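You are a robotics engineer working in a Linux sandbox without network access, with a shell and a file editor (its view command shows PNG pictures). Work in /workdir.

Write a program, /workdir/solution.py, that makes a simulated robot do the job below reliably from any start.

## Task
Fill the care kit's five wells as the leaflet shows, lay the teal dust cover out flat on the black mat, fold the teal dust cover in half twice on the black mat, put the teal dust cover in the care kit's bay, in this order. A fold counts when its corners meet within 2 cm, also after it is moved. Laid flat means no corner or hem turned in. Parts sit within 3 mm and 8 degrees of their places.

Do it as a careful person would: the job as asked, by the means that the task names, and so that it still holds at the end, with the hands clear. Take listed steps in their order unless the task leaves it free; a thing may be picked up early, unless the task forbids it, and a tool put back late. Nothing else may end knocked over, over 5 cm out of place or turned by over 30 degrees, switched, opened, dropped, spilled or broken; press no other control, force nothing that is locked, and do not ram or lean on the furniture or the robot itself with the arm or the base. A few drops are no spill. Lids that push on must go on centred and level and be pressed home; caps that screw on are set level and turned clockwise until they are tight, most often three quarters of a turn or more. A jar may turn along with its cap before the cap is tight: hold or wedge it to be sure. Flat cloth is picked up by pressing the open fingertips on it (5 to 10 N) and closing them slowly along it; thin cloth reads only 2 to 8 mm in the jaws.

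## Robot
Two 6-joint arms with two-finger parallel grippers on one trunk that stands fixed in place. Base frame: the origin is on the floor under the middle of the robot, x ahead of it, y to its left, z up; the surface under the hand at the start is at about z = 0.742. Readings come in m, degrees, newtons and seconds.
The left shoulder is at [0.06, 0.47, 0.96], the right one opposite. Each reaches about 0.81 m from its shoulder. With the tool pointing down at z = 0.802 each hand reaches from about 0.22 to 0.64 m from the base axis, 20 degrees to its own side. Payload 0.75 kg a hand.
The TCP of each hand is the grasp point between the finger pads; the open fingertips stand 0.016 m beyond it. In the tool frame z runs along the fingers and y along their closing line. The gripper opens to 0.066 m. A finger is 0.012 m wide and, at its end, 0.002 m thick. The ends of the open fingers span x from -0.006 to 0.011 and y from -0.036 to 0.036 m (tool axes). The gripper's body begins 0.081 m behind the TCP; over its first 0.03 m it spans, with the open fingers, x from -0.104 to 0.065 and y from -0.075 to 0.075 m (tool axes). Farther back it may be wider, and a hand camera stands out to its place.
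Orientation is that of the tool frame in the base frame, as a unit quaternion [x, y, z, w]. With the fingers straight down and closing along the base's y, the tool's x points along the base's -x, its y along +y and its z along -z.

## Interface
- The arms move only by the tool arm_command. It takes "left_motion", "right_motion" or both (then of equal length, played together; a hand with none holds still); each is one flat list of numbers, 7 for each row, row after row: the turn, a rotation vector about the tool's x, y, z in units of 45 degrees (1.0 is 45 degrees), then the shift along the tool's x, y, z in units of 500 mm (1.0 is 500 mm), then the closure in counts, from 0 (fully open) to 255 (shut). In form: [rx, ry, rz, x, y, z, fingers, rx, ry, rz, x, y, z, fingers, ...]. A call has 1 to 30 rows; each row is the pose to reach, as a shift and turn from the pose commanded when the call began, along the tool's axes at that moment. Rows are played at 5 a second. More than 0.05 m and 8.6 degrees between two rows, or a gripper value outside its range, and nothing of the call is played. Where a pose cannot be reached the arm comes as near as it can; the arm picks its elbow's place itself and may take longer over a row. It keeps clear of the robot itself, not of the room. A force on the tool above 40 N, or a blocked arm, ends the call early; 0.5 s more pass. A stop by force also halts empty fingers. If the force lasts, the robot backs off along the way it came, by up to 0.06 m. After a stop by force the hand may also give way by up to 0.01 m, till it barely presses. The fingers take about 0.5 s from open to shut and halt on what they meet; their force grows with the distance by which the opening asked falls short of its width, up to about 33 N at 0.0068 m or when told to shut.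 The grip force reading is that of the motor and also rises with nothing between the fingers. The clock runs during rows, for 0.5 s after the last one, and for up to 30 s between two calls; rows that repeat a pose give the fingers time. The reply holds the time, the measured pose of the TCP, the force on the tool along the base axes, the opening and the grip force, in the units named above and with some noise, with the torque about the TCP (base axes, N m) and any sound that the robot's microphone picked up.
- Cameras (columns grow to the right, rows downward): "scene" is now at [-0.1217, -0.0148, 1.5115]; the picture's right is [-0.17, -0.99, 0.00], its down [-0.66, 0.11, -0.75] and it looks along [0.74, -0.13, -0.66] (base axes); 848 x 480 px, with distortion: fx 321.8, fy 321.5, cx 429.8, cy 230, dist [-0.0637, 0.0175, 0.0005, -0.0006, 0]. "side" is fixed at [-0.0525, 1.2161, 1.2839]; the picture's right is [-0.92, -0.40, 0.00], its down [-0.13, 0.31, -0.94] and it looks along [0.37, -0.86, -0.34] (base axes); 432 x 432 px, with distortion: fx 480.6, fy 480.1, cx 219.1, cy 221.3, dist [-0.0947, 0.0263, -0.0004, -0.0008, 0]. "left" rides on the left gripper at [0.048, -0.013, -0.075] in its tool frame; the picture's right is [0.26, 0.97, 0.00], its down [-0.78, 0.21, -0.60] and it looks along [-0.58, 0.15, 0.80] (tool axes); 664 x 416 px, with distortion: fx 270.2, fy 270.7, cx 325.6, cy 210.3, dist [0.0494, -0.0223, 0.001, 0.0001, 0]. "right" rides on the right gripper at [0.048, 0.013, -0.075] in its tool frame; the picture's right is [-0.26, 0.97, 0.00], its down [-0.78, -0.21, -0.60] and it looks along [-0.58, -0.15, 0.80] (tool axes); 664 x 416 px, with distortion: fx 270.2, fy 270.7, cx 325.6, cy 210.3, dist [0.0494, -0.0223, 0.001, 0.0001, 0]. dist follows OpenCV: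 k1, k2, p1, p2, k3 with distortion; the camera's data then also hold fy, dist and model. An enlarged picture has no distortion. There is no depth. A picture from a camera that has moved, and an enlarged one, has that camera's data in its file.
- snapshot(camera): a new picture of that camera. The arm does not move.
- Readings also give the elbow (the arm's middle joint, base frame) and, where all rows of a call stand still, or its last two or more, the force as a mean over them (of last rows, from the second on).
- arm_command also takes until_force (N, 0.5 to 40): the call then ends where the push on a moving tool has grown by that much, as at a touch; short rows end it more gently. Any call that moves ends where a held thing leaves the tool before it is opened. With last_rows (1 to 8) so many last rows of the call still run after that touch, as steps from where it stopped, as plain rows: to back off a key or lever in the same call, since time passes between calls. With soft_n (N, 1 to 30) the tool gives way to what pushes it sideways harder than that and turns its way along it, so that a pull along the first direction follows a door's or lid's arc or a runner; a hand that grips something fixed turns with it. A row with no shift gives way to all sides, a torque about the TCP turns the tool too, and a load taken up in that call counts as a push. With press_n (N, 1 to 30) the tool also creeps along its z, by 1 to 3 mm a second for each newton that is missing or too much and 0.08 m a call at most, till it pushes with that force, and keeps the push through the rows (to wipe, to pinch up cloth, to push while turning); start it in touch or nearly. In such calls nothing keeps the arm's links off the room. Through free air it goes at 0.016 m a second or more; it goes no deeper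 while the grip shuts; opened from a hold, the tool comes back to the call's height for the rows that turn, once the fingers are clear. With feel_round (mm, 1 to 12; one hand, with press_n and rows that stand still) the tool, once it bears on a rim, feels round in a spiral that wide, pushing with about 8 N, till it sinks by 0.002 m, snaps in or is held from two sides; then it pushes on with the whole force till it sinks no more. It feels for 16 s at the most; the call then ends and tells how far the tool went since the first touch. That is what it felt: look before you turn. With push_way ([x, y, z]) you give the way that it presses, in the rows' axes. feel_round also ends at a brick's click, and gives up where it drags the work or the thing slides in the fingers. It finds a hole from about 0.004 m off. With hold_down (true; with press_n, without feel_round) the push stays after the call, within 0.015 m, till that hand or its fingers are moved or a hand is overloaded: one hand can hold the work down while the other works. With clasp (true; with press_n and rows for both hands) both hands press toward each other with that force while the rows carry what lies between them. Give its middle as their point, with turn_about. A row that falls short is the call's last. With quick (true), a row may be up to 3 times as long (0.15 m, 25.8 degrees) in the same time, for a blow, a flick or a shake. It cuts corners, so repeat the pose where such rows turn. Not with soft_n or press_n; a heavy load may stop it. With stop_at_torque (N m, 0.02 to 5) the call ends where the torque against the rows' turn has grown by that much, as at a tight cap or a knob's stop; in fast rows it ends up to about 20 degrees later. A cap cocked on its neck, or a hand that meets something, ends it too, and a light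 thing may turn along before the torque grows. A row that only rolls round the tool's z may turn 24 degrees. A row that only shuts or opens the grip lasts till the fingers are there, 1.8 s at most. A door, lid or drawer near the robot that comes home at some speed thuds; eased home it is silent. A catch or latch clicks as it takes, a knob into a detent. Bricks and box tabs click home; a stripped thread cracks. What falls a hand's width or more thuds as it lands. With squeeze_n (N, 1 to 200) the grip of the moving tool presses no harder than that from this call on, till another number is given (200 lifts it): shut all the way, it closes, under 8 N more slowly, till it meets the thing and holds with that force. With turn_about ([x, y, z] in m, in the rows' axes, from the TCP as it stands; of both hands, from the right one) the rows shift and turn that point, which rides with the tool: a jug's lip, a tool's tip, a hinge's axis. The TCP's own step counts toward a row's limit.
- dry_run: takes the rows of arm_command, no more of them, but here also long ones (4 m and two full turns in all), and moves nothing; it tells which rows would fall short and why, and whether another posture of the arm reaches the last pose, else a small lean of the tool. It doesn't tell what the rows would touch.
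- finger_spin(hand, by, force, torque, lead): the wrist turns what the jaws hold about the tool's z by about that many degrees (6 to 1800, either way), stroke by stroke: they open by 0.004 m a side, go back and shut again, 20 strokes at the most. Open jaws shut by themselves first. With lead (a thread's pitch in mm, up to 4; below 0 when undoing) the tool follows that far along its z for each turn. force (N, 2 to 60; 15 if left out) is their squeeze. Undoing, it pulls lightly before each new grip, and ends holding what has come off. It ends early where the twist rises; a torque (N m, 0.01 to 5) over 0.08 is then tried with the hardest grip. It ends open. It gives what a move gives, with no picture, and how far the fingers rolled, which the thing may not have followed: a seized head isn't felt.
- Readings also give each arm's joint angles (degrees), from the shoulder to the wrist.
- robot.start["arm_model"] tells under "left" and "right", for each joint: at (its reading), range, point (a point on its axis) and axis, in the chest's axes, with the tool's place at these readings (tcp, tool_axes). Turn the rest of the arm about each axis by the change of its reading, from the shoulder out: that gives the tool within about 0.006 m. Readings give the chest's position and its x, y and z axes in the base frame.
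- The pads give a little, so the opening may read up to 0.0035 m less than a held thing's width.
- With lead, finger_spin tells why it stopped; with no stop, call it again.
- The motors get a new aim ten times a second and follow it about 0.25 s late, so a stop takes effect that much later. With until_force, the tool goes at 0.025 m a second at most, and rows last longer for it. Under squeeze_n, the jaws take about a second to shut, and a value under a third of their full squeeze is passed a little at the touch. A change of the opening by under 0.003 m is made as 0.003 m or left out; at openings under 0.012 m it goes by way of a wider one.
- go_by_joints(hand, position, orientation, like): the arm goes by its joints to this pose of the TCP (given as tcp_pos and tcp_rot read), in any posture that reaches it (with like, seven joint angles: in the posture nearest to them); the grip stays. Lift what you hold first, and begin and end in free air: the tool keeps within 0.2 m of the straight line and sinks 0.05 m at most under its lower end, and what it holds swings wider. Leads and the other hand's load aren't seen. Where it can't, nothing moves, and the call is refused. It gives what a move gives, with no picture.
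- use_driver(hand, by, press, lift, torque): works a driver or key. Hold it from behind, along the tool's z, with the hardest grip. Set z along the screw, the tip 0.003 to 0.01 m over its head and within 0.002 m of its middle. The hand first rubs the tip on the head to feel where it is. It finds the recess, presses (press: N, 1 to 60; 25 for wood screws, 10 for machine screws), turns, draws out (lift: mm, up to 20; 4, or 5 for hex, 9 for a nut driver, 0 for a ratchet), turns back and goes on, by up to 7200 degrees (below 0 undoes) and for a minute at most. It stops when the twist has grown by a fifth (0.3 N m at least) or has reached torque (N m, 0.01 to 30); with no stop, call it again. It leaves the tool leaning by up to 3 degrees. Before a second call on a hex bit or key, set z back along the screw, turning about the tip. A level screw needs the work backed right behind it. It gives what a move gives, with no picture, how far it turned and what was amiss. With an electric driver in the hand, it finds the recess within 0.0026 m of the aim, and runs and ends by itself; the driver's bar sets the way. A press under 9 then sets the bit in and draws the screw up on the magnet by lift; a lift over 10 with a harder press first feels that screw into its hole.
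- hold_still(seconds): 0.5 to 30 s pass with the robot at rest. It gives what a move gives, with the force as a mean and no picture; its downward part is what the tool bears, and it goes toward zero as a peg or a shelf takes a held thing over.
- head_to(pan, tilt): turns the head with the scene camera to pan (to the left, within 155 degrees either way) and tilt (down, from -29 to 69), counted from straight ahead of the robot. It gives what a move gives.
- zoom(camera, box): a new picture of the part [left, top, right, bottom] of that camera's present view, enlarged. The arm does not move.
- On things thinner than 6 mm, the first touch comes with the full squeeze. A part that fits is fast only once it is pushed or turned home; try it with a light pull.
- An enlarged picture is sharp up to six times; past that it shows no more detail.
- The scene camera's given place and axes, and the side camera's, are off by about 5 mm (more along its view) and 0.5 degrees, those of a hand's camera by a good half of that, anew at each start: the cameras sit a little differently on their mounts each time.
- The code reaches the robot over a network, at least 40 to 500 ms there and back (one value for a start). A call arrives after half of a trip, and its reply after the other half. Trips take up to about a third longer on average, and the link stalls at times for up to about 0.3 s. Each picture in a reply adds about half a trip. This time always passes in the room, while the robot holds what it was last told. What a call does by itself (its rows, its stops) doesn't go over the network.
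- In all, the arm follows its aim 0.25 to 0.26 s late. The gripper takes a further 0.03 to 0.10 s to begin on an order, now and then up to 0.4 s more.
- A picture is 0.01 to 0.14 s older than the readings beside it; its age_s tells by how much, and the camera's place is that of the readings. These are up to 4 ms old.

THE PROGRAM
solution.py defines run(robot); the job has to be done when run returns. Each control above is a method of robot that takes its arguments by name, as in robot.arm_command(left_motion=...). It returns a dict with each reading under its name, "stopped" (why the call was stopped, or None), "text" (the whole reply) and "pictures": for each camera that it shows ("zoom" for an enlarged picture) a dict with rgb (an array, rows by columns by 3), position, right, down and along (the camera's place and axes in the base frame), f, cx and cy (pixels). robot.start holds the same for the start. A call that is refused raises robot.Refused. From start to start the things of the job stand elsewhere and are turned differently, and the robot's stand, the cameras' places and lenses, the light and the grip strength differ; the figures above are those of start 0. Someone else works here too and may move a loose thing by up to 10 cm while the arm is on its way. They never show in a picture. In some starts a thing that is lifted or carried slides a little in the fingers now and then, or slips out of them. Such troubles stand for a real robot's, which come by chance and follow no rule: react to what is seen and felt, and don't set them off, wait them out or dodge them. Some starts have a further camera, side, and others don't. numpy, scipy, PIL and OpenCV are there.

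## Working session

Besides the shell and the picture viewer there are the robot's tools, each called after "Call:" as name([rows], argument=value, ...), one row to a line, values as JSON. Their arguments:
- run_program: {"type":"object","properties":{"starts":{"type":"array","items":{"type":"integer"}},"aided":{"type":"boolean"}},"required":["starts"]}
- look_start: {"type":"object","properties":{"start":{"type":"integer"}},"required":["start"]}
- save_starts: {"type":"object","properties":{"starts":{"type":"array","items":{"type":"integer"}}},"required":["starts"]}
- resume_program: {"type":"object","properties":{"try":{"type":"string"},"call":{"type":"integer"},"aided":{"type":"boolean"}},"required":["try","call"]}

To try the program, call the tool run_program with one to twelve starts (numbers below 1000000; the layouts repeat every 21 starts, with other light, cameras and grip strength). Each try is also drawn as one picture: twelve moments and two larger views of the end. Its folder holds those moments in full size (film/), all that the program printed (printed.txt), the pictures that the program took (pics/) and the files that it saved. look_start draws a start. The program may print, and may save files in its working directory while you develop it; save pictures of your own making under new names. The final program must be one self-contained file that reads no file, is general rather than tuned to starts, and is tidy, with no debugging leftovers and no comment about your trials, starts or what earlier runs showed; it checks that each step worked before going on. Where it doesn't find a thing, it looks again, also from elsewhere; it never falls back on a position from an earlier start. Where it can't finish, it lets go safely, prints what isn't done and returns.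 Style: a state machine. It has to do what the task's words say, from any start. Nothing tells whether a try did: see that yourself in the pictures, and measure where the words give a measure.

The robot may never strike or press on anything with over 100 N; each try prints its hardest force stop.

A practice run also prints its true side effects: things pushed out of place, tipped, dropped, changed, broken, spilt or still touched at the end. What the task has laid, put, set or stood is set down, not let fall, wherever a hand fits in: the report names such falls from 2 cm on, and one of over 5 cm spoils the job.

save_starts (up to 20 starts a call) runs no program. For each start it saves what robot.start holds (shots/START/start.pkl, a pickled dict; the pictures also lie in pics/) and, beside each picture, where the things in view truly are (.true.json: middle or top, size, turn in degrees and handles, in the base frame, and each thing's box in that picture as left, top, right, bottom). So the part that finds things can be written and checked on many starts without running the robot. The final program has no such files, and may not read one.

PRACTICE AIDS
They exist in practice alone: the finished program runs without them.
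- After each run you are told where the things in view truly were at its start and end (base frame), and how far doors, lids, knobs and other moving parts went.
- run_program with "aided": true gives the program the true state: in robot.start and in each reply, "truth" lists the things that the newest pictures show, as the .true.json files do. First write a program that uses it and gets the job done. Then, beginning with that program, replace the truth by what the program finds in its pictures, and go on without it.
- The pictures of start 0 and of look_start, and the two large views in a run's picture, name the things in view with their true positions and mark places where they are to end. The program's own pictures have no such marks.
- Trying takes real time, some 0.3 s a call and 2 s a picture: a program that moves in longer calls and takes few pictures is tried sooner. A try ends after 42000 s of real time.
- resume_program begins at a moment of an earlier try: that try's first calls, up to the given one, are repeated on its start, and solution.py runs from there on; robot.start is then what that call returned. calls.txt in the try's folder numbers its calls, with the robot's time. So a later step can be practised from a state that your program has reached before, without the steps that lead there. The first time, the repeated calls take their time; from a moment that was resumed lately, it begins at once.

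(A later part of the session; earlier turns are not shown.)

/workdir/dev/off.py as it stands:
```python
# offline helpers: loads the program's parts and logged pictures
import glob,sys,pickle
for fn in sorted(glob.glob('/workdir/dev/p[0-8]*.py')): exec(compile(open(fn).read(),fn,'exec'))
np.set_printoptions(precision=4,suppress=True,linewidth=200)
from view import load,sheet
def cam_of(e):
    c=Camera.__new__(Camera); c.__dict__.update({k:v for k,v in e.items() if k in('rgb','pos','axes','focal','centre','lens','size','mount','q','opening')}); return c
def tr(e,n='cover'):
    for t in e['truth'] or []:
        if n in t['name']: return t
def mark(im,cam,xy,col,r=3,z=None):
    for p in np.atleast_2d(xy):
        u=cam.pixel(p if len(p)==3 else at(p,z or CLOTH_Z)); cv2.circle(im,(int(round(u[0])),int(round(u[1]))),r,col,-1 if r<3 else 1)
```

View /workdir/pics/b.png

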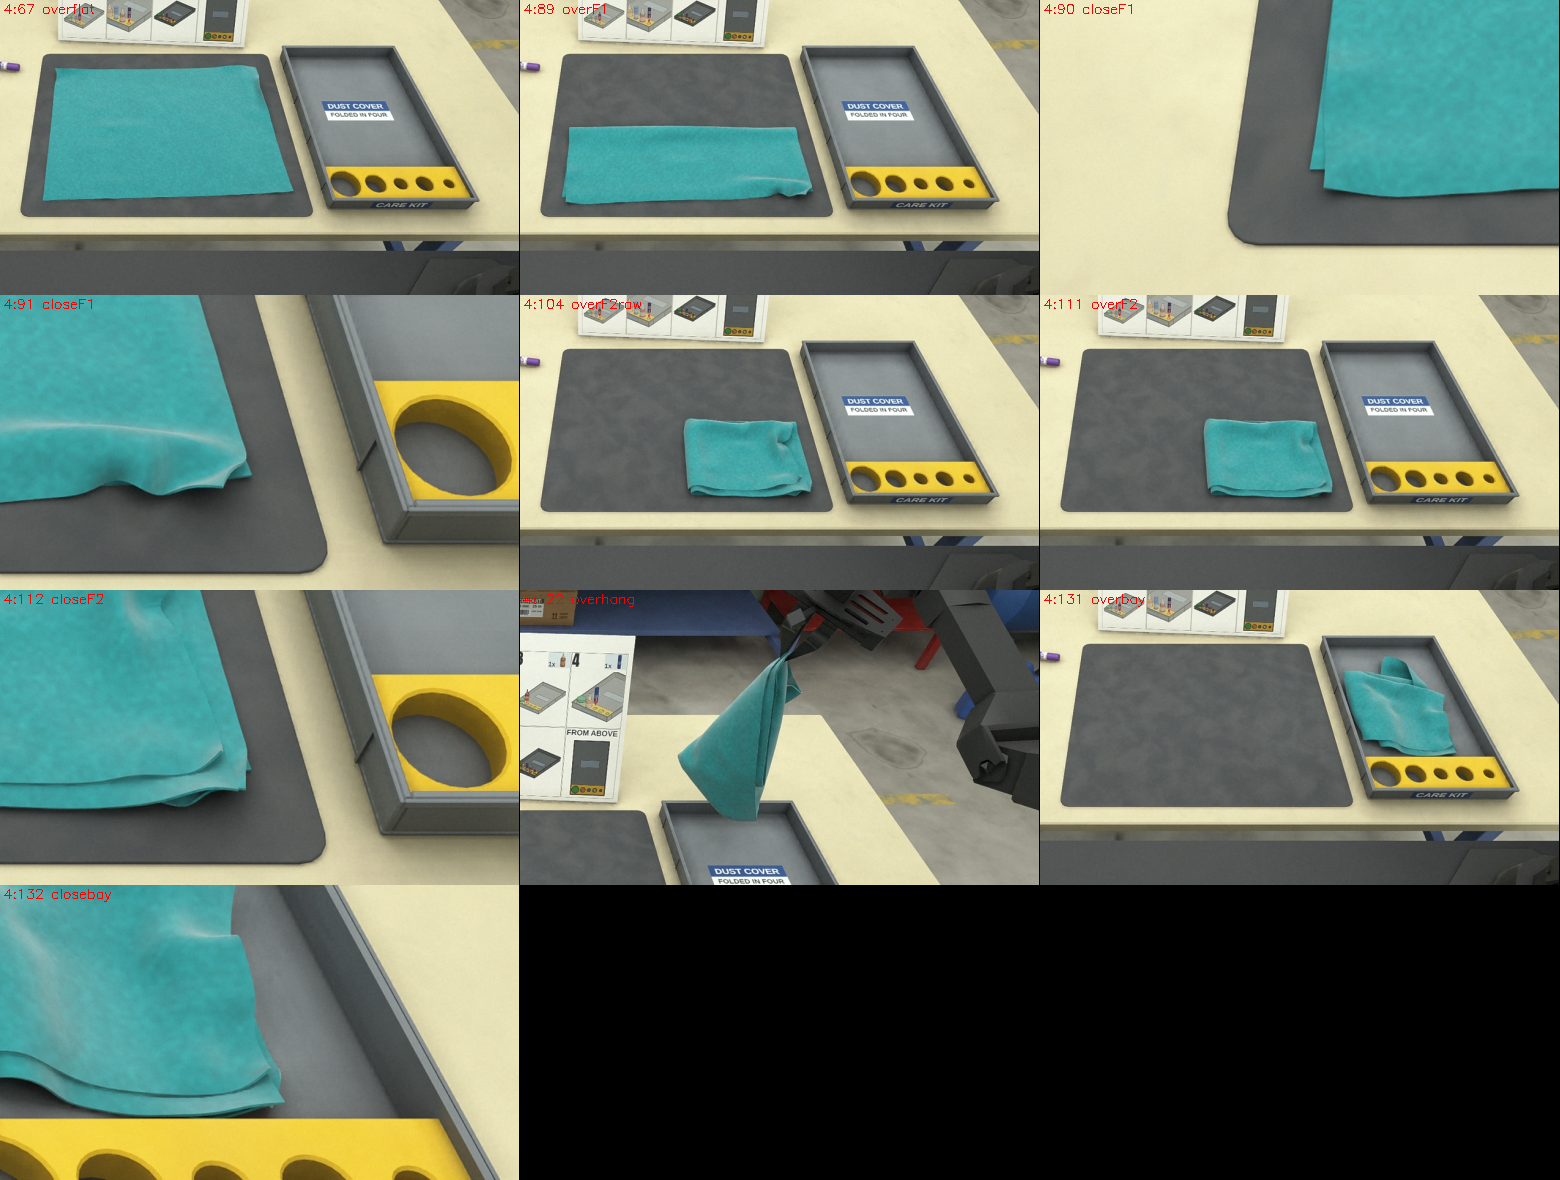

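View /workdir/pics/a.png

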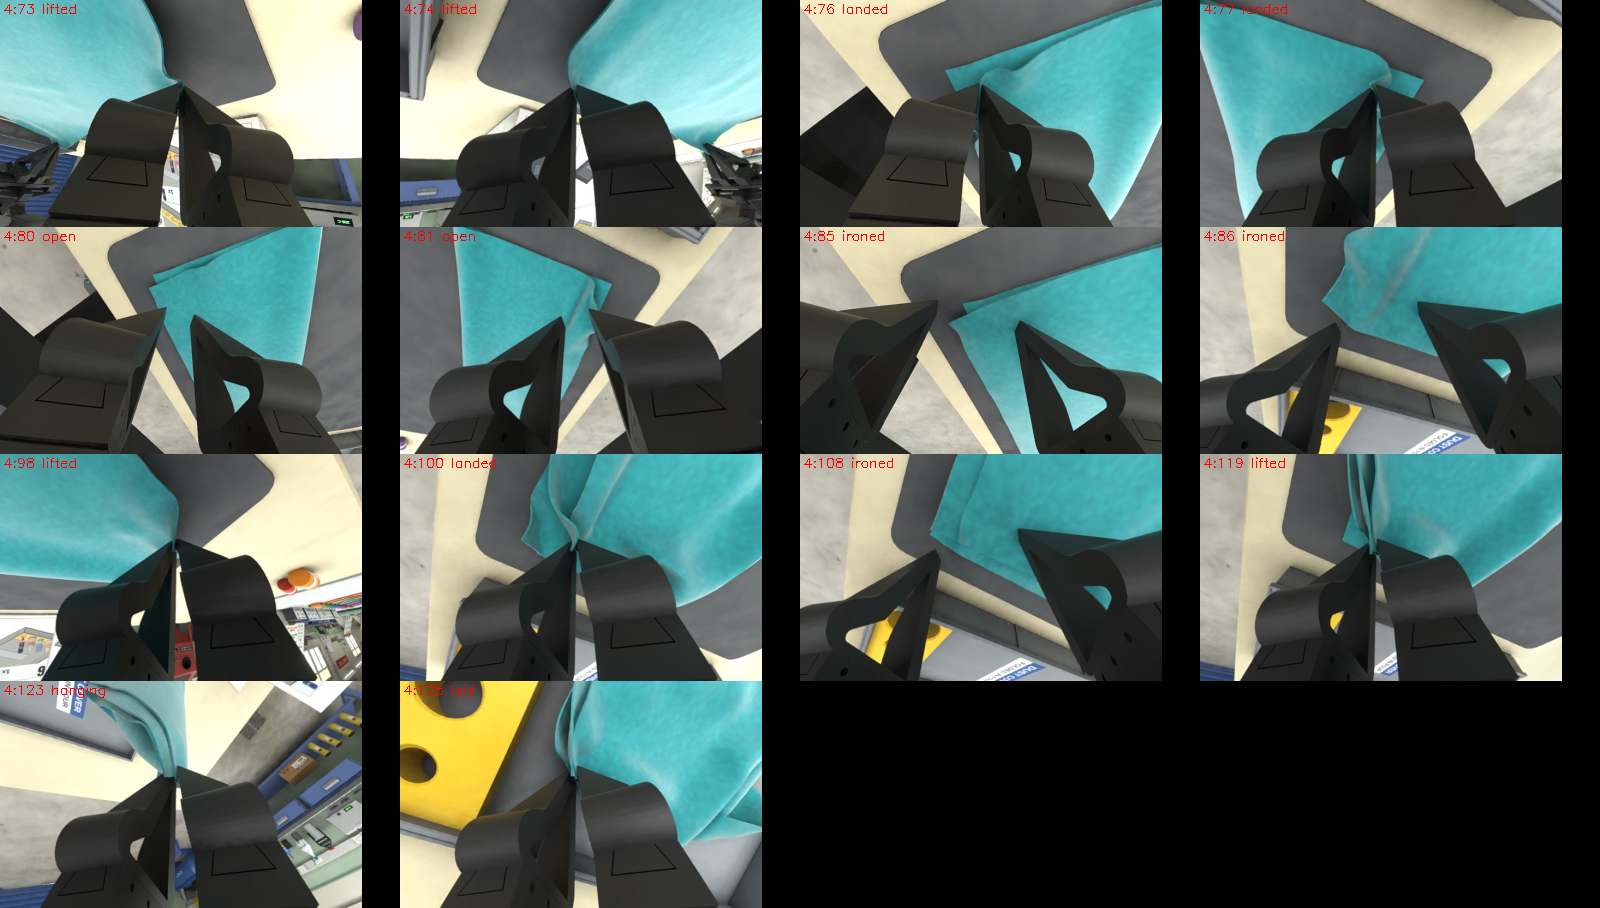

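```bash
cd /workdir/dev; cp p8_job.py old_p8_X.txt; cp p7_pinch.py old_p7_X.txt; grep -n -A28 'def carry_pair' old_p8_085.txt | tail -14; grep -n -A32 'def lay_out' old_p8_085.txt | tail -12; cat exp41.py; cat mock.py | head -80; grep -h '^G flat\|^G smoothed' ../runs/085_start*/out.txt | cut -c1-150 | head -30
```

```text
502-        while apart < self.span:
503-            apart = min(apart + 0.02, self.span)
504-            self.carry_pair([(x - 0.21, y, 1.1, apart, 62, 0)], 0.05)
505-            reached = length(rig["left"].tip - rig["right"].tip)
506-            print("   stretch", round(apart, 3), round(reached, 4), rig["left"].force, rig["right"].force)
507-            if reached < apart - 0.006:
508-                apart = reached - 0.005
509-                break
510-        self.carry_pair([(x - 0.275, y, 1.08, apart, 62, 0), (x - 0.275, y, 1.01, apart, 62, 0)])
511-        hook("hung", self)
512-        short, roll = (0.0, ROLL) if self.span == HEM_SPAN else (0.04, 0)
513-        self.carry_pair([(x + ahead - short * share, y, z, apart, dip, roll * share) for ahead, z, dip, share in (
514-            (-0.18, 0.95, 60, 0.15), (-0.08, 0.865, 60, 0.4), (0.02, 0.8, 60, 0.7), (0.075, 0.77, DIP, 0.9), (0.103, 0.757, DIP, 1),
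515-            (0.112, 0.752, DIP, 1))], 0.11)
513-        self.carry_pair([(x + ahead - short * share, y, z, apart, dip, roll * share) for ahead, z, dip, share in (
514-            (-0.18, 0.95, 60, 0.15), (-0.08, 0.865, 60, 0.4), (0.02, 0.8, 60, 0.7), (0.075, 0.77, DIP, 0.9), (0.103, 0.757, DIP, 1),
515-            (0.112, 0.752, DIP, 1))], 0.11)
516-        hook("laid", self)
517-        draw_out(rig, HANDS)
518-        return "inspect"
519-
520-    # ------------------------------------------------------------ folding and stowing
521-
522-    def see_folded(self, size, tag):
523-        """The cloth's outline, which has to be about a rectangle of this size."""
524-        self.park()
def spread_gap(job):
    C=own(job.rig.robot); return length(C[:,None,:2]-C[None,:,:2]).max()
def run(robot):
    global JOB,ROLL,DIP,HEIGHT
    spy,job,rig=quick_setup(robot); JOB=job; PICS.clear()
    V=((45,50,.03),(60,50,.022),(30,50,.035)); k=variant('r86')
    job.blocks=dev_blocks(job); clear_items(job); limit=spy.t+560
    while spy.t<limit:
        ROLL,DIP,HEIGHT=V[k%3]; k+=1; print('CYCLE',ROLL,DIP,HEIGHT)
        if drive(job,'inspect',limit+100,('smooth',))!='smooth': return
        if drive(job,'smooth',limit+200,('stow','recover','inspect'))=='stow':
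            job.park(); job.see_cloth('packet'); hook('stack',job,'mat')
            if spread_gap(job)<.022: return drive(job,'stow',limit+300,('recover','inspect'))
        else:
            try: job.put_down(HANDS)
            except Trouble as e: print('TROUBLE',e); return
# kinematic stand-in for the robot, to catch errors and reach problems offline
from off import *
import traceback
def hook(*a): pass
import off; off.hook=hook
class Mock:
    class Refused(Exception): pass
    def __init__(s,n):
        s.start=pickle.load(open(f'/workdir/shots/{n}/start.pkl','rb')); s.A={h:Arm(h,s.start) for h in HANDS}; s.t=0; s.n=0
        s.q={h:s.A[h].q.copy() for h in HANDS}; s.aim={h:s.q[h].copy() for h in HANDS}; s.w={h:.066 for h in HANDS}; s.held=.002; s.trace=[]
        for a in s.A.values(): a.fit=np.zeros(20)
    def reply(s):
        r=dict(stopped=None,t=s.t); s.n+=1
        for h in HANDS:
            r[h+'_joint angles']=np.insert(np.degrees(s.q[h]),2,0); r[h+'_tcp_pos']=s.A[h].chain(s.q[h])[0]; r[h+'_width']=s.w[h]; r[h+'_wrist_force']=[0,0,0]; r[h+'_gripper_force']=0
        return r
    def step(s,h,aim):
        s.aim[h]=aim; sag,trail=s.A[h].play(aim); s.q[h]=np.clip(s.q[h],aim+sag-trail,aim+sag+trail)
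    def ik(s,h,pos,R,q):
        a=s.A[h]; q=q.copy()
        for _ in range(30):
            p,ax,pts,ways=a.chain(q); e=np.r_[pos-p,rotvec(R@ax.T)]
            if abs(e).max()<1e-7: return q
            q+=np.linalg.solve(a.jacobian(p,pts,ways).T@a.jacobian(p,pts,ways)+1e-9*np.eye(6),a.jacobian(p,pts,ways).T@e)
        raise RuntimeError('ik')
    def arm_command(s,left_motion=None,right_motion=None,**k):
        M={h:np.reshape(m,(-1,7)) for h,m in(('left',left_motion),('right',right_motion)) if m is not None}
        base={h:s.A[h].chain(s.aim[h])[:2] for h in M}; n=len(next(iter(M.values()))); assert n<=30 and all(len(m)==n for m in M.values())
        for i in range(n):
            for h,m in M.items():
                p,R=base[h]; P=p+R@m[i,3:6]*.5; Q=R@rot(np.radians(m[i,:3]*45)); p0,R0=s.A[h].chain(s.aim[h])[:2]
                assert length(P-p0)<=.05 and np.degrees(length(rotvec(R0.T@Q)))<=8.6 and 0<=m[i,6]<=255
                s.step(h,s.ik(h,P,Q,s.aim[h])); s.w[h]=max(.066*(1-m[i,6]/255),s.held)
            s.trace.append({h:s.q[h].copy() for h in HANDS})
        s.t+=.2*n+.8; return s.reply()
    def go_by_joints(s,hand,position,orientation,like):
        s.step(hand,np.radians(np.array(like)[JOINTS])); s.t+=2; return s.reply()
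    def hold_still(s,seconds): s.t+=seconds; return s.reply()
def top_camera(poly,c):
    f=900; cam=Camera(dict(rgb=np.zeros((482,848,3),np.uint8),position=[.48,c,1.75],right=[0,-1,0],down=[-1,0,0],along=[0,0,-1],f=f,cx=424,cy=241))
    im=np.full((482,848,3),70,np.uint8); cv2.fillPoly(im,[np.round(cam.pixel(at(poly,CLOTH_Z))).astype(np.int32)],(60,170,170)); cam.rgb=im; return cam
def rect(x0,x1,y0,y1): return np.array([[x0,y0],[x1,y0],[x1,y1],[x0,y1]])
def make(n,c):
    m=Mock(n); job=Job(m); rig=job.rig
    for h in HANDS: rig[h].fit=np.zeros(20); rig.jump(h,rig[h].posture(*job.rest_pose(h)))
    job.mat=Mat([.48,c],0); cc=job.mat.centre; job.bay=cc+[.035,-.395]
    job.kit=Kit([.3285,c-.395],0); job.blocks=[job.kit.block]+[block_of(ITEMS[k],job.kit.seat(k)) for k in range(5)]+[Block(cc+[.33,0.03],.85,half=(.1,.25)),Block(cc+[.37,0.03],1.01,half=(.08,.25))]
    return m,job
if __name__=='__main__':
  for style in ('across','perp'):
   off.PARAMS.update(style=style,closing='rows' if style=='across' else 'shift')
   for c in (.12,.07,-.08,-.18):
    m,job=make(0,c); y=c-.015*np.sign(c)+.005; S={}
    def see(tag):
        if tag=='inspect': S['k']=S.get('k',0)+1
        k=S['k']
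        if tag=='inspect' and k==1: P=np.array([[.35,c+.03],[.35,c-.03],[.5,c-.07],[.6,c],[.45,c+.04]])
        elif tag=='inspect' and k==2: P=np.array([[.58,c+.26],[.35,c+.1],[.4,c+.02],[.35,c-.08],[.58,c-.22]]); P=np.array([[.58,c+.26],[.35,c-.085],[.58,c-.22]]) if style=='across' else np.array([[.58,c+.26],[.35,c+.125],[.58,c-.22]])
        elif tag=='inspect': P=rect(.305,.605,y-.21,y+.21)
        elif tag[:4]=='tail':
            d=job.direction; S['t']=S.get('t',0)+1
            if tag=='tail': S['tail']=job.rig[job.holder].tip[:2]-d*(.33 if S['t']==1 else .44)
            t=S['tail']; P=np.array([t,t+d*.1+normal_of(d)*.07,t+d*.25,t+d*.1-normal_of(d)*.07])
        elif tag=='fold1': P=rect(.305,.455,y-.21,y+.21)
        else: P=rect(.305,.455,*sorted([y,y-.21*np.sign(c)]))
        job.cloth=find_cloth(top_camera(P,c)); return job.cloth
    job.see_cloth=see; state='inspect'; seq=[]
    try:
        while state:
            k0=len(m.trace); s0=state; state=getattr(job,state)()
            g=min([hand_gap(m.A[h].chain(r[h])[:2],.03,job.blocks[1:]) for r in m.trace[k0::3] for h in HANDS]+[1]); b=min([between_hands(*[m.A[h].chain(r[h])[:2] for h in HANDS]) for r in m.trace[k0::3]]+[1])
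            seq.append('%s(%.0f g%.0f b%.0f)'%(s0,m.t,g*1e3,b*1e3))
    except Exception: traceback.print_exc(limit=-4)
    print(style,c,*seq)
```

```bash
cd /workdir/dev; sed -n 1,60p p5_items.py | cut -c1-170
```

```text
# ---------------------------------------------------------------- seeing the containers and the kit

# hue: middle and half width of its colour; rings: (height, radius) of its coloured part; label: heights of the
# white band; grip: height at which the pads take it
Item = collections.namedtuple("Item", "name hue saturation radius height rings label grip")
Place = collections.namedtuple("Place", "foot axis")

ITEMS = (  # in the leaflet's order, which is that of the wells from left to right
    Item("grease tub", (124, 33), 0.28, 0.0245, 0.048, ((0.0, 0.0232), (0.037, 0.0248), (0.047, 0.0247)), (0.009, 0.027), 0.04),
    Item("oil bottle", (26.5, 7), 0.47, 0.0165, 0.098, ((0.0, 0.0164), (0.056, 0.0169), (0.0624, 0.0088)), (0.019, 0.039), 0.046),
    Item("tap tube", (229, 16), 0.24, 0.0105, 0.088, ((0.0, 0.0095), (0.068, 0.0105), (0.0872, 0.0104)), (0.031, 0.047), 0.07),
    Item("grease gun", (3, 15), 0.42, 0.0135, 0.098, ((0.0, 0.013), (0.0617, 0.0138)), (0.029, 0.047), 0.05),
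    Item("fuse vial", (292, 40), 0.17, 0.008, 0.056, ((0.001, 0.0067), (0.043, 0.008), (0.0555, 0.008)), (0.026, 0.038), 0.043))

WELLS = np.array([0.0874, 0.0352, -0.0078, -0.0488, -0.091])  # along the insert, from its middle
WELL_RADII = np.array([0.0252, 0.0173, 0.0114, 0.0144, 0.0088])
WELL_Z = TABLE_Z + 0.024
FLOOR_Z = TABLE_Z + 0.004
RIM_Z = TABLE_Z + 0.034
COMPASS = np.array([way(angle) for angle in range(0, 360, 12)])


def colour_mask(camera, hue, saturation):
    hsv = cv2.cvtColor(cv2.GaussianBlur(camera.rgb.astype(np.float32) / 255, (0, 0), 0.8), cv2.COLOR_RGB2HSV)
    mask = (abs(wrap(hsv[..., 0] - hue[0])) < hue[1]) & (hsv[..., 1] > saturation) & (hsv[..., 1] * hsv[..., 2] > 0.07)
    return cv2.morphologyEx(mask.astype(np.uint8), cv2.MORPH_OPEN, np.ones((3, 3), np.uint8))


def patches(mask):
    """The outlines, in pixels, of the mask's parts."""
    contours = cv2.findContours(mask, cv2.RETR_EXTERNAL, cv2.CHAIN_APPROX_NONE)[0]
    return [contour[:, 0].astype(float) for contour in contours if len(contour) > 10]


def ring_points(rings, place):
    across = unit(cross(place.axis, UP if abs(place.axis[2]) < 0.7 else np.array([1.0, 0.0, 0.0])))
    circle = COMPASS @ [across, cross(place.axis, across)]
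    return np.vstack([place.foot + height * place.axis + radius * circle for height, radius in rings])


def hull_points(item, place, start=0.0):
    return ring_points(((start, item.radius), (item.height, item.radius)), place)


def middle_of(item, place):
    return place.foot + place.axis * item.height / 2


def lying(item, middle, turn, base):
    axis = at(way(turn), 0.0)
    return Place(at(middle, base + item.radius) - axis * item.height / 2, axis)


def block_of(item, place):
    level = length(place.axis[:2])
    top = middle_of(item, place)[2] + abs(place.axis[2]) * item.height / 2 + level * item.radius
    return Block(middle_of(item, place), top, item.radius, (level * item.height / 2, 0.0), heading(place.axis))
```

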